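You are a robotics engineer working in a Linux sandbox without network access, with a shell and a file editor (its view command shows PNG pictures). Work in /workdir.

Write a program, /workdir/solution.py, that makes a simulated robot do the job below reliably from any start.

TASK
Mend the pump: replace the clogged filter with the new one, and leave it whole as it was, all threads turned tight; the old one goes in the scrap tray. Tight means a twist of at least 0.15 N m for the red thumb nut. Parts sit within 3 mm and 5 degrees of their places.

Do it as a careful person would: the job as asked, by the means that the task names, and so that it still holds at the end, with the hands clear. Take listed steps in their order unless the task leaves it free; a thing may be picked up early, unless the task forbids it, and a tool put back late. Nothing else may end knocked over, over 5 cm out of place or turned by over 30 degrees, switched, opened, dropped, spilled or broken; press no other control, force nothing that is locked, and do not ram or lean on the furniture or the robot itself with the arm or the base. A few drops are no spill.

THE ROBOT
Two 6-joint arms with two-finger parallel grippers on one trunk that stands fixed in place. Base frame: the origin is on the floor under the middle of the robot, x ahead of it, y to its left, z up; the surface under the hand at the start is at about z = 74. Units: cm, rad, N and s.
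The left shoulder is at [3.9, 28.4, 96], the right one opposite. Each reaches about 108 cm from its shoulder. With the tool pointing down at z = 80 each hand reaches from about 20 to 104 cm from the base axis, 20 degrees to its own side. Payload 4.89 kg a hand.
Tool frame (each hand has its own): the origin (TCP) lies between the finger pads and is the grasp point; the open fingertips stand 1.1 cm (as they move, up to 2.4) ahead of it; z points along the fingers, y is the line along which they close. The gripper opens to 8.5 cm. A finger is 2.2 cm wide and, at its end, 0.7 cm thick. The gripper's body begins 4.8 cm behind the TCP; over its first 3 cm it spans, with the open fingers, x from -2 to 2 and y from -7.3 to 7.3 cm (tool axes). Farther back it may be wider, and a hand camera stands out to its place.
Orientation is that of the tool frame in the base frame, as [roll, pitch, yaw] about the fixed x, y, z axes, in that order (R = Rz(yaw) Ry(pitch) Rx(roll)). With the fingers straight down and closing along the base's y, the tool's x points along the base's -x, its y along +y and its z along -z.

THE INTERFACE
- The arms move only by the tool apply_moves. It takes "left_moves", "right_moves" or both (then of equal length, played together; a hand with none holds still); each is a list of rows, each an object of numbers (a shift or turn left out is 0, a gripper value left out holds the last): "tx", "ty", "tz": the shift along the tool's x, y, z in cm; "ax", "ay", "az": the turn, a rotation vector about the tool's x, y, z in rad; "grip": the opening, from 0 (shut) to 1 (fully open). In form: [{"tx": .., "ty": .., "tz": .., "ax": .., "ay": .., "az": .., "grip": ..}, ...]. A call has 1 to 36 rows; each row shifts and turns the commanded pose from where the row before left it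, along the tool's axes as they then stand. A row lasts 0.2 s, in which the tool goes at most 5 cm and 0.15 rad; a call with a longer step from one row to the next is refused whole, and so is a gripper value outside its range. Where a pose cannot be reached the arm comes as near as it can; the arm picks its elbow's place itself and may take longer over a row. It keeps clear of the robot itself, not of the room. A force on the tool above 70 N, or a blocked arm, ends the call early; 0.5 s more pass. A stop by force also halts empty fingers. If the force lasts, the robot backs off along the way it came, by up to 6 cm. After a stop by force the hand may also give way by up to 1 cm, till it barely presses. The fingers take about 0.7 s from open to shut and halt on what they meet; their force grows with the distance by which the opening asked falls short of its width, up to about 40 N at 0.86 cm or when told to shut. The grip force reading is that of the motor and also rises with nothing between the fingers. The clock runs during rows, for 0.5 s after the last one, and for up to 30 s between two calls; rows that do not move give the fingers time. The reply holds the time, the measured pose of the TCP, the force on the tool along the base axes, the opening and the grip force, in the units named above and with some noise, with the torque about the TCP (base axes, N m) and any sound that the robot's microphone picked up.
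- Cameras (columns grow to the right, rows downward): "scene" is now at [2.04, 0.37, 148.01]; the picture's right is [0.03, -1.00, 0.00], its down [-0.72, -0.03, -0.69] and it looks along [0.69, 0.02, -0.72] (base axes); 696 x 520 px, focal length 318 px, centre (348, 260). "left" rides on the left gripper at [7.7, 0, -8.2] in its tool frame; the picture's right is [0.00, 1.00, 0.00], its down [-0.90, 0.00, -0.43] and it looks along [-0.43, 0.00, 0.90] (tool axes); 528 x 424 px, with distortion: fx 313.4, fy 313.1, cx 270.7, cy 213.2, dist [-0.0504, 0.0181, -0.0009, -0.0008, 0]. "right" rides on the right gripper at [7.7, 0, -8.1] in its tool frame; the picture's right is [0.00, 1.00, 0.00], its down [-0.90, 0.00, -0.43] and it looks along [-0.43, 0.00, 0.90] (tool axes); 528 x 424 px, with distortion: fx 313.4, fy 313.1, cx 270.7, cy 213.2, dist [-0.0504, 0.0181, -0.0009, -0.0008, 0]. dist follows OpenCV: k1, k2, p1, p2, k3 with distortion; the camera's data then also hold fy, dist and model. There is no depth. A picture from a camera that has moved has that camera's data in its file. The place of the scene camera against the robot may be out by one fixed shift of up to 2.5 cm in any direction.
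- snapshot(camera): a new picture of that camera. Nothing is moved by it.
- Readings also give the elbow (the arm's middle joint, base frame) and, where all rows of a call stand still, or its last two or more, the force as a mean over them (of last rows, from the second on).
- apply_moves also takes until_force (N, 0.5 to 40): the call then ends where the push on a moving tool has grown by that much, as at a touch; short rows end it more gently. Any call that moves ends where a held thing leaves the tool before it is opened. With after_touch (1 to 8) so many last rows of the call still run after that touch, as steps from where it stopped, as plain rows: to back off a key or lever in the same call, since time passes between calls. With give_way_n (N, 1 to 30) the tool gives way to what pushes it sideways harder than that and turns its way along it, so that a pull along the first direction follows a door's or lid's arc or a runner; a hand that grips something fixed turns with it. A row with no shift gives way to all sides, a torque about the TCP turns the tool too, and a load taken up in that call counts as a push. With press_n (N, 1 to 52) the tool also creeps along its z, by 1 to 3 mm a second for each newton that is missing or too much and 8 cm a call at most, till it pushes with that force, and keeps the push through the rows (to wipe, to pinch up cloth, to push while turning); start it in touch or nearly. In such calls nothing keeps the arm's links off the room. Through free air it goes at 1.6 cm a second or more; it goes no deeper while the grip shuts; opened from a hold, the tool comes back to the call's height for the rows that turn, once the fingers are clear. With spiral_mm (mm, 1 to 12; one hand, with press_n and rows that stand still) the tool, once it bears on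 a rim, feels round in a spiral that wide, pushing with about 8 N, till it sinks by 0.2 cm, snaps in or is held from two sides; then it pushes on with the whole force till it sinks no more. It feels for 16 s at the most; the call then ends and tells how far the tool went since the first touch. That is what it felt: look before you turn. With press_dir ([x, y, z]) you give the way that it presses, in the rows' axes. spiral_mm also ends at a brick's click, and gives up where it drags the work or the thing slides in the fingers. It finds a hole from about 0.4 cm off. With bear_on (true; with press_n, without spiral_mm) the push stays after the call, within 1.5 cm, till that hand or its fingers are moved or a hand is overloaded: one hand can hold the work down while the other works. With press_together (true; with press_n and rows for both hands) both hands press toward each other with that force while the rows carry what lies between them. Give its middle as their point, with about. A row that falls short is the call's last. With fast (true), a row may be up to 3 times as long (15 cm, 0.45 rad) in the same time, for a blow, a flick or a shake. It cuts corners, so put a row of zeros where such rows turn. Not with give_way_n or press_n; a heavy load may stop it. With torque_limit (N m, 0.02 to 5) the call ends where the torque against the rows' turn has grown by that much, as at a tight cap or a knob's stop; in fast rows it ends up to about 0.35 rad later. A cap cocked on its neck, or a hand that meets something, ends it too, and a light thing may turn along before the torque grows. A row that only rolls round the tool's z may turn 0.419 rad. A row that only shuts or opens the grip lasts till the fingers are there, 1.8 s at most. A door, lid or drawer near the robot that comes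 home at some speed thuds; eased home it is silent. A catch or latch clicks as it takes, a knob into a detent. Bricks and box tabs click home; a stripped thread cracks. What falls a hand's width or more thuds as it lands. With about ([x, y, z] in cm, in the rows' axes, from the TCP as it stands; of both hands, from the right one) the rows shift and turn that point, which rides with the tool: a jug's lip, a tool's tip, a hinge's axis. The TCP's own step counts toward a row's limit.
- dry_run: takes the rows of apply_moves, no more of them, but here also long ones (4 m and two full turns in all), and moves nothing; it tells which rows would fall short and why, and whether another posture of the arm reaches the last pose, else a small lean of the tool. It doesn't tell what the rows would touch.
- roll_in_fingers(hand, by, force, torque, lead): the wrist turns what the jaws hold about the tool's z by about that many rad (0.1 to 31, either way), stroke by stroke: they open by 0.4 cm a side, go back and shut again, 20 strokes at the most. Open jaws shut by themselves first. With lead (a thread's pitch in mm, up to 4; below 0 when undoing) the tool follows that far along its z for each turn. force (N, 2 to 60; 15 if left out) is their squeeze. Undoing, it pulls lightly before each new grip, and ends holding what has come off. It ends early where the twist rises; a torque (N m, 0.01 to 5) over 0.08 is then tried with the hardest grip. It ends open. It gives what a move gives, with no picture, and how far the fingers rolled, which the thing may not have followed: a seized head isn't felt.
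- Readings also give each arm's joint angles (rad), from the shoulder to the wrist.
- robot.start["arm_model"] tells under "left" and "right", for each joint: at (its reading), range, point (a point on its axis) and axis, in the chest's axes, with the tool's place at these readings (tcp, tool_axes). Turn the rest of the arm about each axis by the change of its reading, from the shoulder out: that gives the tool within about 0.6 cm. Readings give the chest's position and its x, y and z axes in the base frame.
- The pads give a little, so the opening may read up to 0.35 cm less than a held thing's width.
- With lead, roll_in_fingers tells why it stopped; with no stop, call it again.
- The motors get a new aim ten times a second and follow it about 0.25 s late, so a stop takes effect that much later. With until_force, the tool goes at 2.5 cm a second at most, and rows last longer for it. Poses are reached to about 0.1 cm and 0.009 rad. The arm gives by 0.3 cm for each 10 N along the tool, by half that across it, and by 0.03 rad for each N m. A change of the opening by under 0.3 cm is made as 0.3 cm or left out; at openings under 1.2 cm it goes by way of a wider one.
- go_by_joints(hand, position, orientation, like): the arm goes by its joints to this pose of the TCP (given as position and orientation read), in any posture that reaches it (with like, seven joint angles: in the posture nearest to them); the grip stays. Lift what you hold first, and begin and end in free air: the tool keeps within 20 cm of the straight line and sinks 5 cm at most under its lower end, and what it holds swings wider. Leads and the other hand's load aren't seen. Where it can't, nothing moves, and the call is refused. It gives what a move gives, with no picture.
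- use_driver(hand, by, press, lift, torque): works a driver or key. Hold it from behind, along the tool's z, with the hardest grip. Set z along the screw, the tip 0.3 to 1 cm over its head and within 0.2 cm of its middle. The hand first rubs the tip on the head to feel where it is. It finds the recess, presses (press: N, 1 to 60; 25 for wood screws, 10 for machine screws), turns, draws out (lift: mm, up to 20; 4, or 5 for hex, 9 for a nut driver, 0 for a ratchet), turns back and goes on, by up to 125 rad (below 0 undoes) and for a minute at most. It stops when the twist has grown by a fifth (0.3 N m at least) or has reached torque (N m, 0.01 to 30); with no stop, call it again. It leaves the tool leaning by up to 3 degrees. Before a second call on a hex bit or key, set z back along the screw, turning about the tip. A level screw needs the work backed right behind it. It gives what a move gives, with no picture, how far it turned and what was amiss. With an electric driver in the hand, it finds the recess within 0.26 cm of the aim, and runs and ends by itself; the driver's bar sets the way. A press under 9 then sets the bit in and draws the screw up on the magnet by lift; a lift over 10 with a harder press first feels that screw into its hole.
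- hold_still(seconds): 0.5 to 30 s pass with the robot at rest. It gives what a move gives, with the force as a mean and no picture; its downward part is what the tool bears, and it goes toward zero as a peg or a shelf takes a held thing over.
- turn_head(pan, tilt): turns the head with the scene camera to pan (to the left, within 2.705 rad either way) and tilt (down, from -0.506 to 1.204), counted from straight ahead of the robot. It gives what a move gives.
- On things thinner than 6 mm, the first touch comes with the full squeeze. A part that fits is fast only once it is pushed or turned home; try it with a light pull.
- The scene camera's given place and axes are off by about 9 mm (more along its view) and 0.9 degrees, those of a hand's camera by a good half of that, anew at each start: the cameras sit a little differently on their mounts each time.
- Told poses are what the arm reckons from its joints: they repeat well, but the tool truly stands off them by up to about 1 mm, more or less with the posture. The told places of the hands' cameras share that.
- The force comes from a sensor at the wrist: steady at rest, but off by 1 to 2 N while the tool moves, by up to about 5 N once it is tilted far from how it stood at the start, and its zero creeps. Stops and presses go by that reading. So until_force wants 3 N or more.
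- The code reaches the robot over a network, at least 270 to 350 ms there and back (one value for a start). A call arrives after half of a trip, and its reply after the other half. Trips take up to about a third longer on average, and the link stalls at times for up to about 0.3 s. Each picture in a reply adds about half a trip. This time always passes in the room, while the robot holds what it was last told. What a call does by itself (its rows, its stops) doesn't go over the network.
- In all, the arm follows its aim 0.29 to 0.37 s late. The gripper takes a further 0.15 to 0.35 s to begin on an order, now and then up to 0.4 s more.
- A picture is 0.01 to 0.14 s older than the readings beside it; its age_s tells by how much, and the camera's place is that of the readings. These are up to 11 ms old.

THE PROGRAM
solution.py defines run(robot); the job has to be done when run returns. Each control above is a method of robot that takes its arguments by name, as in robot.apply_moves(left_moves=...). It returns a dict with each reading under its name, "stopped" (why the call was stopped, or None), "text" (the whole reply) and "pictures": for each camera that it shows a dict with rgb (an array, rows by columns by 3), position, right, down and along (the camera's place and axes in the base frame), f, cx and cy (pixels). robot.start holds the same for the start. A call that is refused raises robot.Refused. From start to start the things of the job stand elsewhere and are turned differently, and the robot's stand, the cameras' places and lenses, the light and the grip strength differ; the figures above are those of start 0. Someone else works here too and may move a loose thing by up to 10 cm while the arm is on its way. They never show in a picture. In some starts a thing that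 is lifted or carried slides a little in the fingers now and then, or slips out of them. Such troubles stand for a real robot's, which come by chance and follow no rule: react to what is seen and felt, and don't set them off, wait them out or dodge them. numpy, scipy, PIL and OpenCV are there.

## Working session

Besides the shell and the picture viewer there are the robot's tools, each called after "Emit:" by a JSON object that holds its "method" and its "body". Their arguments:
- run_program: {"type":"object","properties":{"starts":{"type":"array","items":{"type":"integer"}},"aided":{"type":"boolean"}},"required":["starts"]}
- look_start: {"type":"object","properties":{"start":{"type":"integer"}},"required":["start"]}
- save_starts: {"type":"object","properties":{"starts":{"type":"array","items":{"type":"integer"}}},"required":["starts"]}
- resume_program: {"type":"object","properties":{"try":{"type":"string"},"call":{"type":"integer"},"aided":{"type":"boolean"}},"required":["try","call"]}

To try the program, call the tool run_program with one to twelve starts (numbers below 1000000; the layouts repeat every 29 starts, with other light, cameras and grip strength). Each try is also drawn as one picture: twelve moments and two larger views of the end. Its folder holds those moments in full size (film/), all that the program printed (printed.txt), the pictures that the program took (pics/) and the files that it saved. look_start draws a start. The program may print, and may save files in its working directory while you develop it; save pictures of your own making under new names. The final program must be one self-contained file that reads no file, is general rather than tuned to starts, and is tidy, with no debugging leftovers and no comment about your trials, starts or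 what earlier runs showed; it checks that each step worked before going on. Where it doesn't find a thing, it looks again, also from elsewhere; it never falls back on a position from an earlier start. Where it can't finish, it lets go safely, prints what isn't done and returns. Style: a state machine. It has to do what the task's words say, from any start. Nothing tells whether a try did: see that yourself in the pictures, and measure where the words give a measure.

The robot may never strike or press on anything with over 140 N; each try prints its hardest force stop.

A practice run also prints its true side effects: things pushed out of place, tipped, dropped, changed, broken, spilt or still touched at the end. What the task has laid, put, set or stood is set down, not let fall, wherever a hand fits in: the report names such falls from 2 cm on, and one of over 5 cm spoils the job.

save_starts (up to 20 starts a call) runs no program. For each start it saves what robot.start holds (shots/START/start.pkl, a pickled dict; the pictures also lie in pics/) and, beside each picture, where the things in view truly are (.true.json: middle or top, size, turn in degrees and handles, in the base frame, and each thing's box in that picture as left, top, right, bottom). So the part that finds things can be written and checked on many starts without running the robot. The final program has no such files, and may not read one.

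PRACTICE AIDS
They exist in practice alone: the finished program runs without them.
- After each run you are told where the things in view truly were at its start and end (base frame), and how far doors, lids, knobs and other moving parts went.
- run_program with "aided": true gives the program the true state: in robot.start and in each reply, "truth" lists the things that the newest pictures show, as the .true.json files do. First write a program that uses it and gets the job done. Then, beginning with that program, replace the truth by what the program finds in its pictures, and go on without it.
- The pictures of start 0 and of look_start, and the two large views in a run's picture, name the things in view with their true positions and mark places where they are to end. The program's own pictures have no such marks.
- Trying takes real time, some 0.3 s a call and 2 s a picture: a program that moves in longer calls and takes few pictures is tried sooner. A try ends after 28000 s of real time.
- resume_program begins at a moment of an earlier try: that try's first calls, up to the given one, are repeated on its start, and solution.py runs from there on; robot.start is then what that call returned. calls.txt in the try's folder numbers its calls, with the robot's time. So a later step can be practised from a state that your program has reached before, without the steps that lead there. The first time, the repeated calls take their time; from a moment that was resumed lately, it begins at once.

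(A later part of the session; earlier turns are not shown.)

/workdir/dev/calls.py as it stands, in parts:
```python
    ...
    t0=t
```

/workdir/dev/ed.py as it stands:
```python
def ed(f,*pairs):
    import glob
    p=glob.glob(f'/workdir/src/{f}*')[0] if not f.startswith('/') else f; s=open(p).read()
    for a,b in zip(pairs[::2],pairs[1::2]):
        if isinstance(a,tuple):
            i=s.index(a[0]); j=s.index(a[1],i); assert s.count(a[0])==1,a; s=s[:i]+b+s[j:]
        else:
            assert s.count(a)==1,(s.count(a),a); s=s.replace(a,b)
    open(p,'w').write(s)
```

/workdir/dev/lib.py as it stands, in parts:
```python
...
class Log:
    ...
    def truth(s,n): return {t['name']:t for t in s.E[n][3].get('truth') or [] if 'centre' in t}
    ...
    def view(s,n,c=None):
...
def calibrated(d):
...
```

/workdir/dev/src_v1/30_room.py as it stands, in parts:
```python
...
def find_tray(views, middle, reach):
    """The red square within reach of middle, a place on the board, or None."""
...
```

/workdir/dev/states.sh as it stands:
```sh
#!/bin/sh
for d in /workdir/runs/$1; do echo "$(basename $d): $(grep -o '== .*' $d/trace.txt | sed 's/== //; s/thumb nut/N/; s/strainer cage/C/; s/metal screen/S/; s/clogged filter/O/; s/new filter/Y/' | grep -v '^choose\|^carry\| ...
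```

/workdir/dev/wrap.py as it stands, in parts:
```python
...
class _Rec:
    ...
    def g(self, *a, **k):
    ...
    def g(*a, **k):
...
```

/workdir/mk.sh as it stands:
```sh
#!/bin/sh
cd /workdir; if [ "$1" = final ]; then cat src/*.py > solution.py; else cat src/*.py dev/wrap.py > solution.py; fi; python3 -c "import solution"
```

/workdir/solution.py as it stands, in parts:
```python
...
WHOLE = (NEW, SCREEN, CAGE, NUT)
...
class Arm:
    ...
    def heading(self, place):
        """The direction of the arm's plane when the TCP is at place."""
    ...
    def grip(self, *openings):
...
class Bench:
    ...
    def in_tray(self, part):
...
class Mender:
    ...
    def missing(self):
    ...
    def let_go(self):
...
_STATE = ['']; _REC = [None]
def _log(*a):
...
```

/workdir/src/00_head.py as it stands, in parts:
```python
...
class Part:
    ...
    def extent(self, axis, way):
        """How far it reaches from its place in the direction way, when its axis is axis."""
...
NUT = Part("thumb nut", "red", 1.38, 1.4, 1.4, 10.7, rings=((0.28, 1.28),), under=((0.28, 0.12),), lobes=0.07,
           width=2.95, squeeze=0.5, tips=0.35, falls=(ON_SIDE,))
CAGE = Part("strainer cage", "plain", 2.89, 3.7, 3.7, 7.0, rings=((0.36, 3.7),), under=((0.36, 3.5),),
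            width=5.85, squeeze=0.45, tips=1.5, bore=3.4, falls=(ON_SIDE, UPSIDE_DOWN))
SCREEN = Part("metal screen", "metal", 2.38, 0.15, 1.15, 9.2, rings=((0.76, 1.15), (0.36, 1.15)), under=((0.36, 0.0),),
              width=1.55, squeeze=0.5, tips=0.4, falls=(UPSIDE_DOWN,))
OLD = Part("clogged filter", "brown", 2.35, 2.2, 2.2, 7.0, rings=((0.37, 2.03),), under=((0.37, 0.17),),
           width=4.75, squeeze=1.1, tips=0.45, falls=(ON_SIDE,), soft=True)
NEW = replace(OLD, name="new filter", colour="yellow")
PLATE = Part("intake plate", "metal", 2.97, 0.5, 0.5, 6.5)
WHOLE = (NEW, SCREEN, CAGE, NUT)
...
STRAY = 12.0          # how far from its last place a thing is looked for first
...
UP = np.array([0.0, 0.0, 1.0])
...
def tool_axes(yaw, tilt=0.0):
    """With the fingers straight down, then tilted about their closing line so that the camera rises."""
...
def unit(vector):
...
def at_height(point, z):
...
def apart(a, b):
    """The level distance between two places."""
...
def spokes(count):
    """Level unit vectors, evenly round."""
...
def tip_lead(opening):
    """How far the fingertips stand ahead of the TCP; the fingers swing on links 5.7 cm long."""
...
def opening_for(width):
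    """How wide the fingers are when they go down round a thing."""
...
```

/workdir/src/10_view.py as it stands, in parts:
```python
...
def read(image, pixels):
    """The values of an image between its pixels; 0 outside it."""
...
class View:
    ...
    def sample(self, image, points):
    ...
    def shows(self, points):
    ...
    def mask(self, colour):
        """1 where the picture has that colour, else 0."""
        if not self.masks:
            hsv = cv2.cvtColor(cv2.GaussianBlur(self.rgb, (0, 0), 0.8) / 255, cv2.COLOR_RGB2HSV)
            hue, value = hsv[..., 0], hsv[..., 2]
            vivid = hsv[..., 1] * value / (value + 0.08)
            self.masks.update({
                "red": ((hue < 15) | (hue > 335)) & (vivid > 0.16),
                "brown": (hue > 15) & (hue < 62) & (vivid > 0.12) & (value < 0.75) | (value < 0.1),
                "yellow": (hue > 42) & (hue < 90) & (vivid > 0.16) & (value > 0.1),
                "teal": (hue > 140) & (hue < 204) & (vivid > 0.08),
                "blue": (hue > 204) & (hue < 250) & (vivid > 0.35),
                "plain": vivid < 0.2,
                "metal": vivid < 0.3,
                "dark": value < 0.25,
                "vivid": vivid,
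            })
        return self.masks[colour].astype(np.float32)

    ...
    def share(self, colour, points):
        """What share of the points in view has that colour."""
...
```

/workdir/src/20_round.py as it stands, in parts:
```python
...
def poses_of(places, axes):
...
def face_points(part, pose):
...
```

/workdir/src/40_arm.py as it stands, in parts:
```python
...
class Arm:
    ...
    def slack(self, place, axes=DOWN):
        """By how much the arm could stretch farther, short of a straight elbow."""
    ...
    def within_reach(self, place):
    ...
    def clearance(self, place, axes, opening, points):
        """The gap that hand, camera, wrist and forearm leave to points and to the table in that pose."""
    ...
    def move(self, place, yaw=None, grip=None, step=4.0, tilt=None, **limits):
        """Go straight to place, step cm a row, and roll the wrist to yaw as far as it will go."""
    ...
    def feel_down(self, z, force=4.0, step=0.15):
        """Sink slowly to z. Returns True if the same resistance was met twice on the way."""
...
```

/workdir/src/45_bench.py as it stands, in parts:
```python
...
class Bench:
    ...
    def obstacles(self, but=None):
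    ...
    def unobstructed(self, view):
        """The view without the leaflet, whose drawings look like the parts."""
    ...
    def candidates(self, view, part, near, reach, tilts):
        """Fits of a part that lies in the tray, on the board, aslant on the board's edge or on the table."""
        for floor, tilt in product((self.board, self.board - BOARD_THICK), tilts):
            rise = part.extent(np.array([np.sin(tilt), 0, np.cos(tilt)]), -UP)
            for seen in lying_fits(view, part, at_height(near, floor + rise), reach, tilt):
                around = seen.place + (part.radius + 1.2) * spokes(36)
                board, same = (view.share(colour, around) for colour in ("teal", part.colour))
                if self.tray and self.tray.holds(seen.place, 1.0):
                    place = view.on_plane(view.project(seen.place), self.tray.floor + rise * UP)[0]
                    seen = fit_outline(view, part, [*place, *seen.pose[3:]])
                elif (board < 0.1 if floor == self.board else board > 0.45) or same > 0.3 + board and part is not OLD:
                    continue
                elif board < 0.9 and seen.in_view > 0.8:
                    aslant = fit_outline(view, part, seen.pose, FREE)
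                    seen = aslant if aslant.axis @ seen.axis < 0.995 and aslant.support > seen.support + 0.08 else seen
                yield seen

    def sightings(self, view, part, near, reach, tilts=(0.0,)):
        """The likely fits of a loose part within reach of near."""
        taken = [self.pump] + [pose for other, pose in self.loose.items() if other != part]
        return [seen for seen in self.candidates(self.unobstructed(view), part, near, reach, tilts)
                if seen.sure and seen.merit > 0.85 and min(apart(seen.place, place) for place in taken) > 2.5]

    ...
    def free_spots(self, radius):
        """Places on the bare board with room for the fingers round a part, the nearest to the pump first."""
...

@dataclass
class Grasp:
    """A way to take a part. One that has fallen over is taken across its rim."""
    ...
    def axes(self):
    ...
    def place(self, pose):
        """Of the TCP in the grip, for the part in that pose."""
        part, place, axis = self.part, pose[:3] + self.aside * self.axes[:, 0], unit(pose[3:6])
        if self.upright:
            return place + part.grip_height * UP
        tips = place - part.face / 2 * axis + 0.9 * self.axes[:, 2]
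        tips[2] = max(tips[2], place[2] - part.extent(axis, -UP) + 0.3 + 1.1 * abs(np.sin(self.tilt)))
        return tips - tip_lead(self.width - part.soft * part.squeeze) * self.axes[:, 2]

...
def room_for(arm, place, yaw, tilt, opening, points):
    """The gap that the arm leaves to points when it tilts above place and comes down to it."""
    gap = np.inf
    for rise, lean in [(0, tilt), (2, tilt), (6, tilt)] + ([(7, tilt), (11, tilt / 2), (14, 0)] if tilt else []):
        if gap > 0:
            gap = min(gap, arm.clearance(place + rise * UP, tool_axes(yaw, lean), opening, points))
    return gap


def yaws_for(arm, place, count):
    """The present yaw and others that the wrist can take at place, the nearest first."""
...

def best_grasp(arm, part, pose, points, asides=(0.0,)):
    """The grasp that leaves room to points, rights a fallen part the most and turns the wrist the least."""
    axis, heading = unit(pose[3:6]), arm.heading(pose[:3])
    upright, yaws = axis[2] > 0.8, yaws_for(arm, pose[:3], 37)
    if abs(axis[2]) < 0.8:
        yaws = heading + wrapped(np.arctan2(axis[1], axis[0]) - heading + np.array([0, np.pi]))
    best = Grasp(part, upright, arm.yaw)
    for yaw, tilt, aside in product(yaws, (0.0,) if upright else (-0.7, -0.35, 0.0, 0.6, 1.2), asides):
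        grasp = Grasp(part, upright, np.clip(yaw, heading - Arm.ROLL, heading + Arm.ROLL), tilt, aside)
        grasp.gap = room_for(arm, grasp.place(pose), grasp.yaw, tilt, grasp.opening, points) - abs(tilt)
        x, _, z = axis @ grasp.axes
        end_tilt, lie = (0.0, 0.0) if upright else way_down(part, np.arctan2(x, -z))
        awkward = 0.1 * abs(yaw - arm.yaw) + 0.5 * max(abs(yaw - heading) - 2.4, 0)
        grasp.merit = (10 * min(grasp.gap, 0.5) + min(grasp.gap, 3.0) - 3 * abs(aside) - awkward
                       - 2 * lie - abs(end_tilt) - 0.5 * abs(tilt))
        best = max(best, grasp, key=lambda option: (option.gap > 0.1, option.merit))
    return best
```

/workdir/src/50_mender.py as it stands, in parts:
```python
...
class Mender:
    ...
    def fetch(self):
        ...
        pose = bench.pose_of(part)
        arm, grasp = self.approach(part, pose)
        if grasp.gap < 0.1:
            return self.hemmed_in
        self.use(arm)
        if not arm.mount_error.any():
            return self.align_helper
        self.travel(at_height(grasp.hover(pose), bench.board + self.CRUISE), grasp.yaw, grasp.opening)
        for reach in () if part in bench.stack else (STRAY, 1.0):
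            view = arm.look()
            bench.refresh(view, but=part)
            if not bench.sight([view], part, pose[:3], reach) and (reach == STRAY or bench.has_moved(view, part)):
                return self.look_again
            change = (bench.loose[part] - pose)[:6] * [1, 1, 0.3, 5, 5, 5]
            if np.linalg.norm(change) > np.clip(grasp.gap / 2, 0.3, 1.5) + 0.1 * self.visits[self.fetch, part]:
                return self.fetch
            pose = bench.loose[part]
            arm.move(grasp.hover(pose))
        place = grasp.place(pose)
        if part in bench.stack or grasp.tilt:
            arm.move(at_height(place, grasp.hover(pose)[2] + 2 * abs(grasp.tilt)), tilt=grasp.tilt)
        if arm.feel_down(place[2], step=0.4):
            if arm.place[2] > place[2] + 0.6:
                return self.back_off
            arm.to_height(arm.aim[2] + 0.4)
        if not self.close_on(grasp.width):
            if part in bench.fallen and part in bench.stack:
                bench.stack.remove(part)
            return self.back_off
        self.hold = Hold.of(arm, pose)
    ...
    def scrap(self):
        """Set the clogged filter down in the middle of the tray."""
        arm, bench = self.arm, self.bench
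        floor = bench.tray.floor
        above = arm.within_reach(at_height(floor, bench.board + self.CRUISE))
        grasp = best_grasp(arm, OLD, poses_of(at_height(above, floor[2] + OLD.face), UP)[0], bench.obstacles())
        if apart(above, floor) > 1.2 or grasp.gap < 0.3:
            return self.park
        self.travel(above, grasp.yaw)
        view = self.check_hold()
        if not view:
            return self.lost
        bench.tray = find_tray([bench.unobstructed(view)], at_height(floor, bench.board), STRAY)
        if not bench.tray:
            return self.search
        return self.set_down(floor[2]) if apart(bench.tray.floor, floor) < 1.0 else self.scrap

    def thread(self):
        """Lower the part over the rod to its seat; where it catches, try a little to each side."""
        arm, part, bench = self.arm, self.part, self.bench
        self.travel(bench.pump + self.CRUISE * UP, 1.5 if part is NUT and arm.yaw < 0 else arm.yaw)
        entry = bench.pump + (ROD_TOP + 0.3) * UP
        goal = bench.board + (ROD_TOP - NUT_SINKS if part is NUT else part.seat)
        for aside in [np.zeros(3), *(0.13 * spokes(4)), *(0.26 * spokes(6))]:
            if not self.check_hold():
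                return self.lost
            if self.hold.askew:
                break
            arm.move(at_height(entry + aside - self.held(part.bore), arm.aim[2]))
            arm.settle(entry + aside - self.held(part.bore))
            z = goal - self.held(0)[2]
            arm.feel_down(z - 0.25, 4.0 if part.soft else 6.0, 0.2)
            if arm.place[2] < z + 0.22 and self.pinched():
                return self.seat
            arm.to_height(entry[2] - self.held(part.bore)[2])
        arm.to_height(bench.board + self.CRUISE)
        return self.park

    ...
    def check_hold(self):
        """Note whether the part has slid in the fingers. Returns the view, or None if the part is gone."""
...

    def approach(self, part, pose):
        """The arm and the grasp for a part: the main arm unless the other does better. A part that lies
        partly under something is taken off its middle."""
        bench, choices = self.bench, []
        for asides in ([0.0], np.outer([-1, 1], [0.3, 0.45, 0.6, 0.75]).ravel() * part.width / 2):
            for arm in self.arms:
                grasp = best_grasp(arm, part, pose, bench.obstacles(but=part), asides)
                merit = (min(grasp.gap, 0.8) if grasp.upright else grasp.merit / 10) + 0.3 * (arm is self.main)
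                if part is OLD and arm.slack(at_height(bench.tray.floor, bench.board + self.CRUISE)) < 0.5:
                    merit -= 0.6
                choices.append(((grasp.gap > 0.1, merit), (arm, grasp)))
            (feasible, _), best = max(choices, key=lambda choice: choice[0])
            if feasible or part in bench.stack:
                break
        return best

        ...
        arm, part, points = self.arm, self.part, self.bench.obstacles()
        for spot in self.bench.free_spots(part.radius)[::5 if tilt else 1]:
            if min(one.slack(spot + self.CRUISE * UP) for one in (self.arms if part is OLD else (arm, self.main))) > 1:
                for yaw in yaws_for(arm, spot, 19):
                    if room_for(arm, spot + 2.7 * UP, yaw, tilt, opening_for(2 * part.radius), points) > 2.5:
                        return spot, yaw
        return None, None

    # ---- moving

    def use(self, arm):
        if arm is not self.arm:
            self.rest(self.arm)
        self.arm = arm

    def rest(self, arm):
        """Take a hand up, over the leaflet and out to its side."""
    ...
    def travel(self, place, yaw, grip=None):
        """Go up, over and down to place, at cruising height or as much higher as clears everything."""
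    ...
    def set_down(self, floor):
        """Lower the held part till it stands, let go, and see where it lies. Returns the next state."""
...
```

View /workdir/v/a.png

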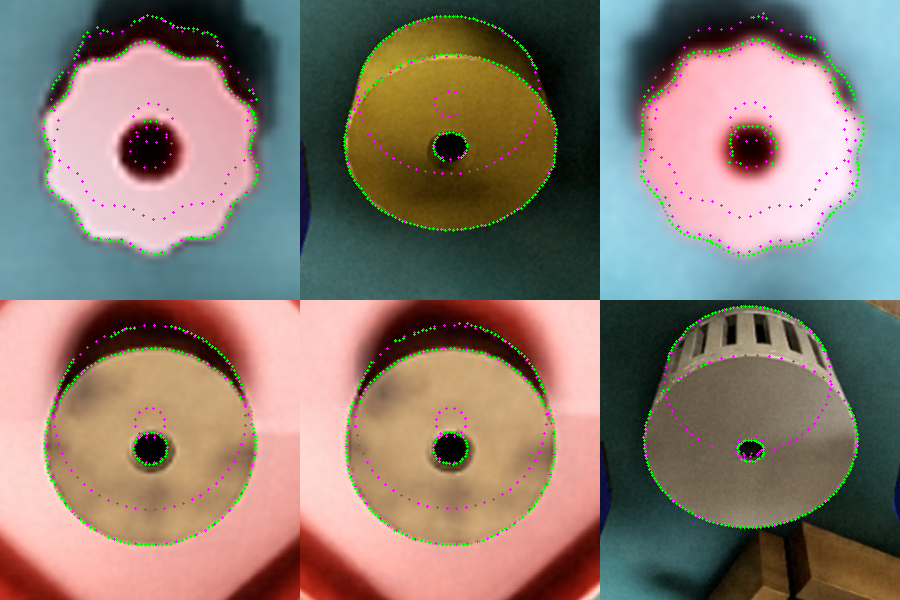

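```bash
cd /workdir && cat > dev/cols.py <<'E'
exec(open('/workdir/dev/lib.py').read())
P={'red thumb nut':NUT,'strainer cage':CAGE,'metal screen':SCREEN,'clogged filter':OLD,'new filter':NEW}
R=[]
for d in sorted(glob.glob('/workdir/runs/01[3-9]*/mounts.pkl')+glob.glob('/workdir/runs/0[2-9]*/mounts.pkl')):
    L=calibrated(os.path.dirname(d))
    if 'strainer cage' not in L.T: continue
    pump=np.array(L.T['strainer cage']['centre'])
    for n,c,st,r in L.snaps:
        if c=='scene' or n==0: continue
        if st.startswith(('unscrew','screw')) and n%3: continue
        v=L.view(n); T=L.truth(n); cur=st.split(':')[1]
        for k,part in P.items():
            if k not in T or T[k]['tilt']>3: continue
            t=T[k]; p=at_height(t['centre'],t['foot_top_z'][0]+part.face)
            if not(cur and cur in k or st.startswith('gauge') and part in(NUT,CAGE,NEW)): continue
            f=face_points(part,poses_of(p,UP)[0])[60:]; f=f[v.shows(f)]
            if len(f)>12: R.append((L.d[-12:].lstrip('ns/'),c,n,st,k,np.median(v.sample(v.rgb,f),0)))
        if 'scrap tray' in T and st.startswith(('scrap','gauge')):
            f=at_height(T['scrap tray']['centre'],75.3)+4*spokes(24); f=f[v.shows(f)]
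            if len(f)>20: R.append((L.d[-12:].lstrip('ns/'),c,n,st,'tray',np.median(v.sample(v.rgb,f),0)))
        f=at_height(pump,74.9)+11*spokes(48); f=f[v.shows(f)]
        if len(f)>20: R.append((L.d[-12:].lstrip('ns/'),c,n,st,'board',np.median(v.sample(v.rgb,f),0)))
pickle.dump(R,open('/tmp/cols.pkl','wb'))
E
python3 dev/cols.py; python3 - <<'E'
import pickle,numpy as np,cv2,collections
np.set_printoptions(suppress=True,precision=2,linewidth=200)
R=pickle.load(open('/tmp/cols.pkl','rb'))
W={}
for run in sorted({r[0] for r in R}):
    C=np.array([r[5] for r in R if r[0]==run and r[4]=='strainer cage']); g=C[:6]; ok=g[g.max(1)<250]
    w=(ok if len(ok) else g).mean(0); W[run]=w/w.mean()
    print(run,len(ok),W[run],'R/B',*(C[:,0]/C[:,2]).round(2)[:13])
def hsv(c):
    h=cv2.cvtColor(np.float32([c])/255,cv2.COLOR_RGB2HSV)[0]; return np.column_stack([(h[:,0]+90)%360-90,h[:,1]*h[:,2]/(h[:,2]+.08),h[:,2]])
for k in sorted({r[4] for r in R}):
    for name,c in (('raw',[r[5] for r in R if r[4]==k]),('wb ',[r[5]/W[r[0]] for r in R if r[4]==k])):
        print(f'{k:15s}',name,len(c),*np.percentile(hsv(c),[0,3,50,97,100],axis=0).T)
E
```

```text
013_start1 5 [0.99 1.   1.01] R/B 0.96 0.99 0.97 0.97 0.96 0.99 0.97 0.99 1.07 0.97
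013_start17 6 [1.02 1.   0.98] R/B 1.03 1.0 1.02 1.05 1.02 1.06 1.06 1.14 1.21 1.04
013_start2 5 [1.   0.99 1.  ] R/B 0.99 1.0 1.0 1.0 0.99 1.02 1.0 1.04 1.04 1.0
013_start20 2 [1.01 1.   0.99] R/B 1.01 1.0 1.0 1.03 1.02 1.04 1.03 1.1 1.07 1.01 1.0 1.05 1.04
013_start3 5 [0.97 0.99 1.04] R/B 0.93 0.94 0.94 0.93 0.94 0.93 0.92 0.88 0.89 0.93 0.93 0.92 0.92
013_start4 6 [1.01 0.99 1.  ] R/B 1.0 1.0 1.01 1.01 1.01 1.03 1.0 1.01 1.01 1.01 1.01 1.01 1.03
013_start57 4 [1.02 1.   0.97] R/B 1.03 1.01 1.0 1.05 1.07 1.08 1.08 1.09 1.1 1.04 1.04 1.08 1.11
013_start9 6 [0.98 1.   1.02] R/B 0.96 0.97 0.96 0.95 0.96 0.98 0.99 1.01 1.01 0.96
015_start1 5 [0.99 1.   1.01] R/B 0.96 0.99 0.97 0.98 0.98 0.98 1.02 1.03 0.96 0.96 0.99 0.98 0.99
015_start17 6 [1.01 1.   0.98] R/B 1.03 1.0 1.03 1.05 1.01 1.07 1.11 1.06 1.04 1.04 1.07 1.07 1.09
015_start2 5 [1. 1. 1.] R/B 0.99 0.99 1.0 1.02 0.98 1.01 1.15 1.0 1.0 1.0 1.01 1.01 1.01
015_start26 0 [1. 1. 1.] R/B 1.0 1.0 1.0 1.0 1.0 1.0 1.0 1.01 1.0 1.0 0.97 0.98 0.97
015_start38 6 [1.05 1.   0.95] R/B 1.07 1.07 1.04 1.11 1.18 1.22 1.33 1.42 1.1 1.11 1.4 1.11 1.11
015_start56 1 [1.05 0.98 0.97] R/B 1.0 1.0 1.0 1.0 1.0 1.09 1.14 1.08 1.03 1.0 1.08 1.14 1.12
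015_start7 6 [1.   0.99 1.01] R/B 0.98 0.98 0.98 0.99 0.98 1.0 1.01 1.02 0.98 0.98 0.98 1.05 1.04
015_start79 2 [1.   1.   1.01] R/B 1.0 1.0 0.99 1.0 0.99 0.99 0.99 1.12 1.22 1.0
board           raw 726 [ 87.07 168.22 188.44 195.95 199.18] [0.03 0.23 0.34 0.44 0.47] [0.26 0.37 0.65 0.84 0.96]
board           wb  726 [ 96.78 173.56 187.37 193.29 198.42] [0.07 0.25 0.35 0.42 0.45] [0.26 0.37 0.65 0.85 0.96]
clogged filter  raw 124 [ 5.68 28.38 35.07 59.47 86.04] [0.12 0.16 0.32 0.41 0.54] [0.26 0.27 0.54 0.74 0.78]
clogged filter  wb  124 [ 6.3  30.25 36.53 64.2  86.17] [0.12 0.19 0.32 0.4  0.54] [0.25 0.28 0.54 0.7  0.74]
metal screen    raw 114 [-88.09 -59.43  41.95 252.96 268.7 ] [0.   0.01 0.06 0.18 0.2 ] [0.03 0.08 0.26 0.92 0.96]
metal screen    wb  114 [-87.84 -32.91 158.59 259.08 264.34] [0.   0.01 0.04 0.13 0.17] [0.03 0.08 0.26 0.93 0.96]
new filter      raw 217 [ 28.91  39.79  53.74  62.15 157.25] [0.16 0.23 0.52 0.71 0.73] [0.25 0.3  0.88 1.   1.  ]
new filter      wb  217 [ 29.9   42.06  54.2   63.69 162.82] [0.16 0.23 0.52 0.69 0.71] [0.26 0.3  0.87 1.   1.01]
red thumb nut   raw 274 [-16.92 -10.3    0.42   3.28   4.72] [0.13 0.17 0.66 0.76 0.79] [0.12 0.24 0.76 1.   1.  ]
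red thumb nut   wb  274 [-16.67  -7.23   0.5    2.64   3.26] [0.12 0.16 0.66 0.76 0.78] [0.12 0.24 0.76 0.99 1.01]
strainer cage   raw 272 [-86.25 -53.3   36.91 246.77 268.31] [0.   0.   0.04 0.24 0.25] [0.22 0.37 0.82 1.   1.  ]
strainer cage   wb  272 [-86.77 -26.71  77.02 225.85 269.53] [0.   0.   0.02 0.18 0.19] [0.22 0.37 0.81 1.01 1.03]
tray            raw 79 [-18.53  -4.63   7.24   9.88  10.3 ] [0.08 0.17 0.61 0.66 0.67] [0.67 0.7  0.84 1.   1.  ]
tray            wb  79 [-18.08  -1.45   7.15   9.82  10.12] [0.08 0.14 0.61 0.65 0.67] [0.68 0.7  0.84 0.98 1.  ]
```

```bash
cd /workdir && python3 - <<'E'
import sys; sys.path.insert(0,'dev')
from ed import ed
ed('10',('                "red": ((hue','                "teal"'),
'''                "red": ((hue < 15) | (hue > 315)) & (vivid > np.where(value > 0.7, 0.07, 0.14)),
                "brown": (hue > 12) & (hue < np.where(value > 0.6, 48, 80)) & (abs(vivid - 0.35) < 0.26) | (value < 0.1),
                "yellow": (hue > np.where(vivid > 0.55, 34, 42)) & (hue < 95) & (vivid > 0.12) & (value > 0.1),
''',
('                "plain": vivid','                "dark"'),'''                "plain": vivid < np.where(abs(hue - 180) < 35, 0.2, 0.34),
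''')
ed('00','"metal screen", "metal"','"metal screen", "plain"','"intake plate", "metal"','"intake plate", "plain"')
ed('45','elif (board < 0.1 if floor == self.board else board > 0.45) or same > 0.3 + board and part is not OLD:','elif board < 0.1 if floor == self.board else board > 0.45:',
'''                yield seen
''','''                if seen.merit > 0.75 + 0.3 * same:
                    yield seen
''','if seen.sure and seen.merit > 0.85 and','if seen.sure and',
('        if self.upright:\n            return place + part.grip','@dataclass\nclass Hold'),
'''        tips = place + ((part.tips - part.face) * UP if self.upright else 0.9 * self.axes[:, 2] - part.face / 2 * axis)
        tips[2] = max(tips[2], place[2] - part.extent(axis, -UP) + 0.3 + 1.1 * abs(np.sin(self.tilt)))
        return tips - tip_lead(self.width - part.soft * part.squeeze) * self.axes[:, 2]

    def hover(self, pose):
        """Of the TCP, with the open fingers a centimetre over the part."""
        fingers = tip_lead(self.opening) * np.cos(self.tilt) + 1.1 * abs(np.sin(self.tilt))
        return at_height(self.place(pose), pose[2] + self.part.extent(unit(pose[3:6]), UP) + 1.0 + fingers)


''',
('    gap = np.inf\n','        if gap > 0:'),
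'''    gap = arm.clearance(arm.within_reach(place + 14 * UP), tool_axes(yaw), opening, points)
    for rise, lean in [(0, tilt), (2, tilt), (7, tilt)] + ([(11, tilt / 2)] if tilt else []):
''',
'def best_grasp(arm, part, pose, points, asides=(0.0,)):','def best_grasp(arm, part, pose, points, cramped=False):',
'''and turns the wrist the least."""''','''and turns the wrist the least.
    Where it is cramped, the hand may also tilt a little or take the part off its middle."""''',
'''    for yaw, tilt, aside in product(yaws, (0.0,) if upright else (-0.7, -0.35, 0.0, 0.6, 1.2), asides):
''','''    tilts = (-0.7, -0.35, 0.0, 0.6, 1.2) if not upright else (0.0, -0.35, 0.35) if cramped else (0.0,)
    asides = np.array([0, -0.2, 0.2, -0.3, 0.3, -0.38, 0.38]) * part.width if cramped else (0.0,)
    for yaw, tilt, aside in product(yaws, tilts, asides):
''','grasp.opening, points) - abs(tilt)','grasp.opening, points) - 0.5 * abs(tilt)')
ed('50',
'for reach in () if part in bench.stack else (STRAY, 1.0):','for reach in () if part in bench.stack else (STRAY,) if grasp.tilt else (STRAY, 1.0):',
('            arm.move(grasp.hover(pose))\n','        if arm.feel_down(place[2], step=0.4)'),
'''            if grasp.tilt:
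                arm.move(grasp.place(pose) + 7 * UP, tilt=grasp.tilt)
            arm.move(grasp.hover(pose))
        if part in bench.stack:
            arm.move(grasp.hover(pose))
        place = grasp.place(pose)
''',
('        floor = bench.tray.floor\n','    def thread'),
'''        floor, way = bench.tray.floor, self.way_to_tray(arm)
        if not way:
            return self.park
        self.travel(*way)
        view = self.check_hold()
        if not view:
            return self.lost
        seen = find_tray([bench.unobstructed(view)], at_height(floor, bench.board), STRAY)
        if apart(seen.floor, floor) > 1.0 if seen else view.share("teal", floor + 4 * spokes(24)) > 0.2:
            bench.tray = seen
            return self.carry
        return self.set_down(floor[2])

''',
('    def approach(','    # ---- moving\n'),
'''    def way_to_tray(self, arm):
        """The place and the yaw from which that arm can lower the clogged filter into the tray, or None."""
        bench, floor = self.bench, self.bench.tray.floor
        above = arm.within_reach(at_height(floor, bench.board + self.CRUISE))
        grasp = best_grasp(arm, OLD, poses_of(at_height(above, floor[2] + OLD.face), UP)[0], bench.obstacles(but=OLD))
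        return (above, grasp.yaw) if apart(above, floor) < 1.2 and grasp.gap > 0.3 else None

    def finisher(self, part):
        """The arm that is to take a part to its place."""
        arms = sorted(self.arms, key=lambda arm: arm is not self.main)
        return next((arm for arm in arms if part is not OLD or self.way_to_tray(arm)), self.main)

    def approach(self, part, pose):
        """The arm and the grasp for a part: the arm that finishes with it, unless the other does better."""
        choices, finisher = [], self.finisher(part)
        for cramped in (False, True):
            for arm in self.arms:
                grasp = best_grasp(arm, part, pose, self.bench.obstacles(but=part), cramped)
                merit = (min(grasp.gap, 0.8) if grasp.upright else grasp.merit / 10) + 0.4 * (arm is finisher)
                choices.append(((grasp.gap > 0.1, merit), (arm, grasp)))
            (feasible, _), best = max(choices, key=lambda choice: choice[0])
            if feasible or part in self.bench.stack:
                break
        return best

    def free_spot(self, tilt):
        """The nearest place on the board, and the yaw, at which the held part can be set down with the
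        hand so tilted, and be taken up by the arm that finishes with it."""
        arm, part, points, finisher = self.arm, self.part, self.bench.obstacles(), self.finisher(self.part)

        def free_yaw(one, lean):
            roomy = (yaw for yaw in yaws_for(one, spot, 19)
                     if room_for(one, spot + 2.7 * UP, yaw, lean, opening_for(2 * part.radius), points) > margin)
            return next(roomy, None) if one.slack(spot + self.CRUISE * UP) > 1 else None

        for margin, spot in product((2.5, 1.0), self.bench.free_spots(part.radius)[::5 if tilt else 2]):
            if free_yaw(finisher, 0.0) is not None and (yaw := free_yaw(arm, tilt)) is not None:
                return spot, yaw
        return None, None

''')
E
./mk.sh; python3 dev/lint.py; awk '/^#16[0-9]|^#17[0-9]|^#18[0-2]/' runs/015_start17/trace.txt | grep -v "approach\|choose" | cut -c1-170 | sed 's/sightings (view,//' | head -22; python3 dev/calls.py 015_start17 163 170 | cut -c1-130
```

```text
undefined set() set()
unused {'_', '__init__'}
long [257, 890, 1128, 1200] lines 1626
#160 321s    locate -> <[75.56 -7.05 83.98] s0.96 d0.7 v1.00 c0.95>
#160 321s == fetch:metal screen
#163 326s    metal screen,[66.77  0.84 74.93],12.00,(0.00)) -> (<[66.81  0.82 74.93] s0.90 d0.7 v1.00 c1.00>)
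#165 331s    metal screen,[66.81  0.82 74.93],1.00,(0.00)) -> ()
#167 335s    feel_down (77.59) -> False [66.94  0.77 77.56]
#168 337s    close_on (1.55) -> True
#168 337s == carry:metal screen
#170 339s    find_held -> <[66.79  0.87 88.98][-0.02  0.01  1.  ] s0.94 d0.9 v0.67 c1.00> [0.19 0.02 0.05]
#170 339s == thread:metal screen
#172 342s    find_held -> <[75.55 -7.05 88.86][ 0.01 -0.    1.  ] s0.86 d0.9 v0.67 c1.00> [0.09 0.   0.19]
#176 348s    settle ([75.68 -7.12 89.65]) -> None [75.66 -7.1  89.61]
#178 354s    feel_down (86.50,6.00,0.20) -> False [75.7  -7.13 86.73]
#178 354s == seat:metal screen
#181 358s    locate -> <[75.57 -7.05 84.13] s0.81 d0.6 v0.87 c1.00>
#181 358s == fetch:strainer cage
163 fetch snap ('metal sc', [66.6, 1.0, 75.5], 4.0, 0)
164 4.2s 4 rows  [66.95, 0.77, 79.29] F [-0.2, 0.5, 1.4] Tz -0.01 op 2.93 0.2 
165 fetch snap ('metal sc', [66.6, 1.0, 75.5], 4.0, 0)
166 2.0s 1 rows  [66.93, 0.77, 79.29] F [0.0, 0.6, 1.7] Tz 0.0 op 2.93 0.0 
167 2.2s 5 rows  [66.94, 0.77, 77.56] F [0.5, 0.5, 0.0] Tz 0.0 op 2.93 0.0 
168 1.9s 1 rows g1.1 [66.94, 0.77, 77.55] F [0.4, 0.6, 0.6] Tz 0.0 op 1.52 21.6 
169 2.4s 6 rows  [66.94, 0.77, 91.7] F [-0.2, 0.7, -0.1] Tz -0.03 op 1.52 21.7 
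170 carry snap ('metal sc', [66.6, 1.0, 89.6], 5.0, 0)
```

```bash
cd /workdir && export OMP_NUM_THREADS=1; python3 dev/why.py 015_start17:165:S; python3 dev/t8.py '013*' '015*' | cut -c1-140; python3 dev/t6.py '015*' | cut -c1-200; python3 dev/t9.py '011*' '015*' | tr -s ' '
```

```text
015_start17:165:S 1 [ 0.17 -0.13  0.  ] s0.71 d0.35 v0.85 c1.00 teal 1.00 same 0.16
clogged filter far   n9 support min 0.94 med 0.98 detail min 0.87 med 1.00 col 1.00 err med 0.08 max 0.12 t0.05 ('5_start56', 153)
clogged filter near  n7 support min 0.96 med 1.00 detail min 0.67 med 1.00 col 1.00 err med 0.09 max 0.13 t0.07 ('5_start56', 165)
clogged filter pump  n9 support min 0.81 med 0.92 detail min 0.57 med 0.67 col 0.93 err med 0.10 max 0.22 t0.08 ('13_start2', 116)
metal screen far     n12 support min 0.90 med 0.95 detail min 0.65 med 0.87 col 1.00 err med 0.06 max 0.25 t0.06 ('5_start17', 163)
metal screen near    n12 support min 0.71 med 0.89 detail min 0.35 med 0.79 col 1.00 err med 0.06 max 0.20 t0.07 ('5_start17', 165)
metal screen pump    n19 support min 0.74 med 0.86 detail min 0.62 med 0.75 col 0.98 err med 0.07 max 0.15 t0.09 ('3_start57', 165)
new filter far       n41 support min 0.83 med 0.97 detail min 0.80 med 1.00 col 0.95 err med 0.07 max 0.22 t0.06 ('13_start2', 168)
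new filter near      n40 support min 0.97 med 0.99 detail min 0.77 med 0.97 col 1.00 err med 0.05 max 0.23 t0.07 ('13_start9', 123)
new filter pump      n12 support min 0.89 med 0.94 detail min 0.27 med 0.52 col 0.93 err med 0.06 max 0.13 t0.07 ('3_start57', 144)
strainer cage far    n33 support min 0.93 med 1.00 detail min 0.83 med 1.00 col 1.00 err med 0.10 max 0.16 t0.05 ('15_start2', 160)
strainer cage near   n33 support min 0.88 med 0.97 detail min 0.67 med 0.87 col 1.00 err med 0.12 max 0.14 t0.07 ('3_start57', 170)
strainer cage pump   n18 support min 0.78 med 0.85 detail min 0.47 med 0.83 col 1.00 err med 0.07 max 0.22 t0.08 ('13_start4', 175)
thumb nut far        n17 support min 0.75 med 0.83 detail min 0.03 med 0.57 col 0.83 err med 0.08 max 0.14 t0.08 ('3_start57', 189)
thumb nut near       n10 support min 0.86 med 0.93 detail min 0.33 med 0.72 col 1.00 err med 0.05 max 0.16 t0.14 ('5_start17', 206)
red thumb nut   30/30 mean [ 0.02 -0.01  0.05] max [0.18 0.14 0.27 0.04 0.03] min s,c [0.87 0.98]
strainer cage   28/28 mean [ 0.01 -0.02  0.08] max [0.16 0.12 0.2  0.02 0.02] min s,c [0.86 1.  ]
metal screen    30/30 mean [-0.12 -0.04  0.22] max [0.39 0.16 0.46 0.09 0.08] min s,c [0.73 0.97]
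clogged filter  37/37 mean [-0.03 -0.01  0.14] max [0.2  0.1  0.24 0.02 0.02] min s,c [0.88 1.  ]
new filter      18/18 mean [-0.01 -0.   -0.05] max [0.36 0.16 0.48 0.21 0.11] min s,c [0.88 0.97]
17 [('5_start17', 92, [-0.2, -0.1, 0.3]), ('5_start17', 125, [-0.4, -0.2, -0.4]), ('5_start17', 129, [-0.2, -0.0, -0.5]), ('5_start17', 170, [-0.2, -0.0, 0.3]), ('5_start17', 172, [-0.2, -0.1, 0.4]), 
t1[ 0.06 -0.02 -0.81] 12[0. 0.03 0.67] 15[-0. -0.02 1.09] 17[ 0.08 -0.12 -0.12] t2[0. 0.04 0.89] 23[ 0.01 -0.05 0.22] 24[ 0. 0.03 -0.2 ] 27[ 0.03 -0.01 0.42] 50[0.03 0.02 0.08] 57[-0.05 -0.02 0.52] - t9[-0.05 -0.07 1.23] t1[ 0.06 -0.03 -0.72] 17[ 0.08 -0.11 -0.06] t2[0.01 0.04 0.67] 26[ 0.02 0.03 -0.91] 38[-0.04 -0.07 0.42] 56[-0.02 0.05 0.58] t7[0.03 0.03 1.08] 79[ 0.07 -0.01 0.28]
```

```bash
cd /workdir && python3 - <<'E'
import sys; sys.path.insert(0,'dev')
from ed import ed
ed('50',('        """Name the next part to move.','    # ---- states: moving a part'),
'''        """Name the next part to move. What has fallen is taken up first, even if it fell into its place."""
        bench = self.bench
        if self.missing() or not bench.tray:
            return self.search
        if bench.fallen:
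            self.part = next(iter(bench.fallen))
        elif OLD in bench.stack or NUT in bench.stack:
            self.part = bench.stack[-1]
        else:
            self.part = WHOLE[len(bench.stack)] if bench.in_tray(OLD) else OLD
        if NUT in bench.stack:
            return self.unscrew if OLD in bench.stack else self.screw
        return self.fetch

''',
'''        return self.park if OLD in bench.stack or arm is not self.main or self.hold.askew else self.thread
''','''        due = bench.in_tray(OLD) and part is WHOLE[len(bench.stack)]
        return self.thread if due and arm is self.main and not self.hold.askew else self.park
''')
E
cat > dev/sabotage.py <<'E'

# ---- dev: drop parts on purpose
_done = set(); _carry = Mender.carry
def carry(self):
    nxt = _carry(self); part, arm, b = self.part, self.arm, self.bench
    rng = np.random.default_rng(int(self.robot.start['left_position'][0] * 100) + len(_done) + SALT)
    if nxt == self.lost or part in _done or part not in VICTIMS: return nxt
    _done.add(part); tilt = float(rng.choice(TILTS[part])); h = 5 + 11 * max(tilt - 1.2, 0) * 1.8; P = b.obstacles()
    for spot in rng.permutation(b.free_spots(part.radius)):
        for yaw in yaws_for(arm, spot, 19):
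            if arm.slack(spot + 22 * UP) > 1 and abs(abs(yaw - arm.heading(spot)) - 1.57) > (0.5 if tilt > 1.25 else 0) and all(arm.clearance(spot + z * UP, tool_axes(yaw, t), 6, P) > 2 for z, t in ((h, tilt), (22, tilt), (22, .75 * tilt), (22, tilt / 2), (22, tilt / 4), (17, 0))):
                _STATE[0] = 'sabotage:' + part.name; _log('== SABOTAGE', part.name, tilt, spot, yaw)
                self.travel(spot + 22 * UP, yaw); arm.move(arm.aim, tilt=tilt); arm.move(spot + h * UP)
                self.let_go(); arm.grip(8.5); arm.move(spot + 22 * UP); arm.move(arm.aim, tilt=0.0)
                return self.lost
    return nxt
Mender.carry = carry
_choose = Mender.choose
def choose(self):
    nxt = _choose(self)
    if STOP and len(_done) == len(VICTIMS) and not self.bench.fallen: print('all righted'); return None
    return nxt
Mender.choose = choose
E
./mk.sh; cat dev/sabotage.py >> solution.py; cat >> solution.py <<'E'
VICTIMS=(NUT,CAGE,SCREEN); TILTS={NUT:[1.4],CAGE:[1.3,2.3],SCREEN:[2.0]}; STOP=True; SALT=0
E
python3 -c "import solution"
```

```text
(no output)
```

Emit:
{"method": "run_program", "body": {"starts": [30,34,35,40,41,43], "aided": true}}

```text
start 30: the program ran to its end; ended at 255 s after 129 calls; force stops 0; side effects: none; picture: runs/016_start30/film.png
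truly, at the start (base frame, cm): intake plate middle [70.5, -7.0, 81.5], turned 90.0 degrees; new filter middle [68.2, -26.8, 76.0], turned -150.0 degrees; strainer cage middle [70.5, -7.0, 83.7], turned 90.0 degrees; red thumb nut middle [70.5, -7.0, 86.3], turned 90.0 degrees; clogged filter middle [70.5, -7.0, 83.0], turned 90.0 degrees; scrap tray top [64.5, 13.5, 75.3], turned 90.0 degrees; scrap tray middle [64.5, 13.5, 76.0], turned 90.0 degrees; yellow t-shirt middle [70.0, 48.2, 74.2], its own corners (two of the hem, then the upper outer ends) [[53.3, 25.0, 74.2], [86.6, 25.0, 74.2], [95.2, 59.6, 74.3], [44.7, 59.6, 74.3]], the middle of its top edge [70.0, 68.4, 74.2], 100% lying open; pump head middle [70.5, -5.5, 80.8], turned 90.0 degrees; pump board middle [70.5, -7.0, 75.8], turned 90.0 degrees; pump leaflet middle [42.7, -8.8, 87.3], turned 89.0 degrees
truly, at the end (base frame, cm): intake plate middle [70.5, -7.0, 81.5], turned 92.0 degrees; new filter middle [68.2, -26.8, 76.0], turned -150.0 degrees; metal screen middle [64.6, 3.0, 75.5], turned -56.0 degrees; strainer cage middle [61.5, -14.9, 76.7], turned 23.0 degrees; red thumb nut middle [78.8, -15.3, 75.6], turned -173.0 degrees; clogged filter middle [70.5, -7.0, 83.0], turned 91.0 degrees; scrap tray top [64.5, 13.5, 75.3], turned 90.0 degrees; pump head middle [70.5, -5.5, 80.8], turned 91.0 degrees; scrap tray middle [64.5, 13.5, 76.0], turned 90.0 degrees; pump board middle [70.5, -7.0, 75.8], turned 90.0 degrees; pump leaflet middle [42.7, -8.8, 87.3], turned 89.0 degrees; yellow t-shirt middle [70.0, 48.2, 74.2], its own corners (two of the hem, then the upper outer ends) [[53.3, 25.0, 74.2], [86.6, 25.0, 74.2], [95.2, 59.6, 74.3], [44.7, 59.6, 74.3]], the middle of its top edge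 [70.0, 68.4, 74.2], 100% lying open
all righted

start 34: the program ran to its end; ended at 347 s after 166 calls; force stops 0; side effects: none; picture: runs/016_start34/film.png
truly, at the start (base frame, cm): intake plate middle [70.5, -7.0, 81.5], turned 90.0 degrees; new filter middle [60.7, -23.9, 76.0], turned 78.0 degrees; strainer cage middle [70.5, -7.0, 83.7], turned 90.0 degrees; red thumb nut middle [70.5, -7.0, 86.3], turned 90.0 degrees; clogged filter middle [70.5, -7.0, 83.0], turned 90.0 degrees; scrap tray top [64.5, 13.5, 75.3], turned 90.0 degrees; scrap tray middle [64.5, 13.5, 76.0], turned 90.0 degrees; pump head middle [70.5, -5.6, 80.8], turned 90.0 degrees; pump board middle [70.5, -7.0, 75.8], turned 90.0 degrees; pump leaflet middle [39.4, 0.5, 87.3], turned 95.0 degrees; yellow t-shirt middle [70.0, 48.1, 74.2], its own corners (two of the hem, then the upper outer ends) [[53.3, 25.0, 74.2], [86.6, 25.0, 74.2], [95.2, 59.6, 74.3], [44.8, 59.6, 74.3]], the middle of its top edge [70.0, 68.4, 74.2], 100% lying open
truly, at the end (base frame, cm): intake plate middle [70.5, -7.0, 81.5], turned 91.0 degrees; new filter middle [60.7, -23.9, 76.0], turned 78.0 degrees; metal screen middle [66.9, -21.9, 77.1], turned -83.0 degrees; strainer cage middle [70.6, -19.0, 76.7], turned 135.0 degrees; red thumb nut middle [60.6, -9.9, 75.6], turned 65.0 degrees; clogged filter middle [70.5, -7.0, 83.0], turned 91.0 degrees; scrap tray top [64.5, 13.5, 75.3], turned 90.0 degrees; yellow t-shirt middle [70.0, 48.1, 74.2], its own corners (two of the hem, then the upper outer ends) [[53.3, 25.0, 74.2], [86.6, 25.0, 74.2], [95.2, 59.6, 74.3], [44.8, 59.6, 74.3]], the middle of its top edge [70.0, 68.4, 74.2], 100% lying open
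Not done: the new filter is not on the pump; the metal screen is not on the pump; the strainer cage is not on the pump; the thumb nut is not on the pump; the clogged filter is not in the scrap tray; the nut is not known to be seated and tight

start 35: the program ran to its end; ended at 974 s after 446 calls; force stops 0; side effects: none; picture: runs/016_start35/film.png
truly, at the start (base frame, cm): intake plate middle [79.5, 2.0, 81.5], turned -90.0 degrees; new filter middle [87.0, 17.8, 76.0], turned -144.0 degrees; strainer cage middle [79.5, 2.0, 83.7], turned -90.0 degrees; red thumb nut middle [79.5, 2.0, 86.3], turned -90.0 degrees; clogged filter middle [79.5, 2.0, 83.0], turned -90.0 degrees; scrap tray top [85.5, -18.5, 75.3], turned -90.0 degrees; pump head middle [79.5, 0.5, 80.8], turned -90.0 degrees
truly, at the end (base frame, cm): intake plate middle [79.5, 2.0, 81.5], turned -89.0 degrees; new filter middle [87.7, 18.1, 76.0], turned -146.0 degrees; metal screen middle [79.5, 2.0, 84.7], turned -89.0 degrees; strainer cage middle [80.1, 13.8, 77.9], turned 152.0 degrees; red thumb nut middle [72.4, -6.0, 75.6], turned -139.0 degrees; clogged filter middle [79.5, 2.0, 83.0], turned -89.0 degrees; scrap tray top [85.5, -18.5, 75.3], turned -90.0 degrees
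Not done: the new filter is not on the pump; the strainer cage is not on the pump; the thumb nut is not on the pump; the clogged filter is not in the scrap tray; the nut is not known to be seated and tight

start 40: the program ran to its end; ended at 284 s after 140 calls; force stops 0; side effects: none; picture: runs/016_start40/film.png
truly, at the start (base frame, cm): intake plate middle [75.5, -7.0, 81.5], turned 90.0 degrees; new filter middle [75.1, -16.1, 76.0], turned -34.0 degrees; strainer cage middle [75.5, -7.0, 83.7], turned 90.0 degrees; red thumb nut middle [75.5, -7.0, 86.3], turned 90.0 degrees; clogged filter middle [75.5, -7.0, 83.0], turned 90.0 degrees; scrap tray top [69.5, 13.5, 75.3], turned 90.0 degrees; scrap tray middle [69.5, 13.5, 76.0], turned 90.0 degrees; pump head middle [75.5, -5.6, 80.8], turned 90.0 degrees; pump leaflet middle [44.6, -8.3, 87.3], turned 91.0 degrees; pump board middle [75.5, -7.0, 75.8], turned 90.0 degrees; yellow t-shirt middle [75.0, 48.1, 74.2], its own corners (two of the hem, then the upper outer ends) [[58.3, 25.0, 74.2], [91.6, 25.0, 74.2], [100.2, 59.6, 74.3], [49.8, 59.6, 74.3]], the middle of its top edge [75.0, 68.4, 74.2], 100% lying open
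truly, at the end (base frame, cm): intake plate middle [75.5, -7.1, 81.5], turned 90.0 degrees; new filter middle [75.1, -16.1, 76.0], turned -35.0 degrees; metal screen middle [81.7, 3.0, 75.5], turned 38.0 degrees; strainer cage middle [66.7, 0.9, 76.7], turned 27.0 degrees; red thumb nut middle [65.3, -10.0, 75.6], turned -16.0 degrees; clogged filter middle [75.5, -7.1, 83.0], turned 90.0 degrees; scrap tray top [69.5, 13.5, 75.3], turned 90.0 degrees; pump head middle [75.6, -5.6, 80.8], turned 90.0 degrees; pump board middle [75.5, -7.0, 75.8], turned 90.0 degrees; scrap tray middle [69.5, 13.5, 76.0], turned 90.0 degrees; pump leaflet middle [44.2, -7.0, 87.3], turned 90.0 degrees; yellow t-shirt middle [75.0, 48.1, 74.2], its own corners (two of the hem, then the upper outer ends) [[58.3, 25.0, 74.2], [91.6, 25.0, 74.2], [100.2, 59.6, 74.3], [49.8, 59.6, 74.3]], the middle of its top edge [75.0, 68.4, 74.2], 100% lying open
all righted

start 41: the program ran to its end; ended at 1078 s after 463 calls; force stops 0; side effects: none; picture: runs/016_start41/film.png
truly, at the start (base frame, cm): intake plate middle [75.5, -12.0, 81.5], turned 90.0 degrees; new filter middle [66.4, -17.3, 76.0], turned -25.0 degrees; metal screen middle [75.5, -12.0, 84.7], turned 90.0 degrees; strainer cage middle [75.5, -12.0, 83.7], turned 90.0 degrees; red thumb nut middle [75.5, -12.0, 86.3], turned 90.0 degrees; clogged filter middle [75.5, -12.0, 83.0], turned 90.0 degrees; scrap tray top [69.5, 8.5, 75.3], turned 90.0 degrees; pump leaflet middle [43.8, -7.1, 87.3], turned 86.0 degrees; scrap tray middle [69.5, 8.5, 76.0], turned 90.0 degrees; pump head middle [75.5, -10.5, 80.8], turned 90.0 degrees; pump board middle [75.5, -12.0, 75.8], turned 90.0 degrees
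truly, at the end (base frame, cm): intake plate middle [75.5, -12.0, 81.5], turned 91.0 degrees; new filter middle [66.4, -17.3, 76.0], turned -25.0 degrees; metal screen middle [75.5, -12.0, 84.7], turned 90.0 degrees; strainer cage middle [78.2, -24.3, 77.9], turned 21.0 degrees; red thumb nut middle [78.6, -2.0, 75.6], turned -127.0 degrees; clogged filter middle [75.5, -12.0, 83.0], turned 90.0 degrees; scrap tray top [69.5, 8.5, 75.3], turned 90.0 degrees; yellow t-shirt middle [75.0, 43.2, 74.2], its own corners (two of the hem, then the upper outer ends) [[58.3, 20.0, 74.2], [91.6, 20.0, 74.2], [100.2, 54.6, 74.3], [49.7, 54.6, 74.3]], the middle of its top edge [75.0, 63.4, 74.2], 100% lying open; pump leaflet middle [43.8, -7.1, 87.3], turned 86.0 degrees
Not done: the new filter is not on the pump; the strainer cage is not on the pump; the thumb nut is not on the pump; the clogged filter is not in the scrap tray; the nut is not known to be seated and tight

start 43: the program ran to its end; ended at 1247 s after 527 calls; force stops 0; side effects: none; picture: runs/016_start43/film.png
truly, at the start (base frame, cm): intake plate middle [70.5, -2.0, 81.5], turned 90.0 degrees; new filter middle [62.4, -29.2, 76.0], turned -139.0 degrees; strainer cage middle [70.5, -2.0, 83.7], turned 90.0 degrees; red thumb nut middle [70.5, -2.0, 86.3], turned 90.0 degrees; clogged filter middle [70.5, -2.0, 83.0], turned 90.0 degrees; scrap tray top [64.5, 18.5, 75.3], turned 90.0 degrees; scrap tray middle [64.5, 18.5, 76.0], turned 90.0 degrees; pump leaflet middle [40.1, 3.7, 87.3], turned 86.0 degrees; pump head middle [70.5, -0.5, 80.8], turned 90.0 degrees; pump board middle [70.5, -2.0, 75.8], turned 90.0 degrees
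truly, at the end (base frame, cm): intake plate middle [70.5, -2.0, 81.5], turned 92.0 degrees; new filter middle [62.4, -29.2, 76.0], turned -139.0 degrees; metal screen middle [70.5, -2.0, 84.7], turned 92.0 degrees; strainer cage middle [70.5, -15.2, 77.9], turned -149.0 degrees; red thumb nut middle [80.6, -5.1, 75.6], turned 57.0 degrees; clogged filter middle [70.5, -2.0, 83.0], turned 92.0 degrees; scrap tray top [64.5, 18.5, 75.3], turned 90.0 degrees; yellow t-shirt middle [70.0, 53.2, 74.2], its own corners (two of the hem, then the upper outer ends) [[53.3, 30.0, 74.2], [86.6, 30.0, 74.2], [95.2, 64.6, 74.3], [44.7, 64.6, 74.3]], the middle of its top edge [70.0, 73.4, 74.2], 100% lying open; scrap tray middle [64.5, 18.5, 76.0], turned 90.0 degrees
Not done: the new filter is not on the pump; the strainer cage is not on the pump; the thumb nut is not on the pump; the clogged filter is not in the scrap tray; the nut is not known to be seated and tight
```

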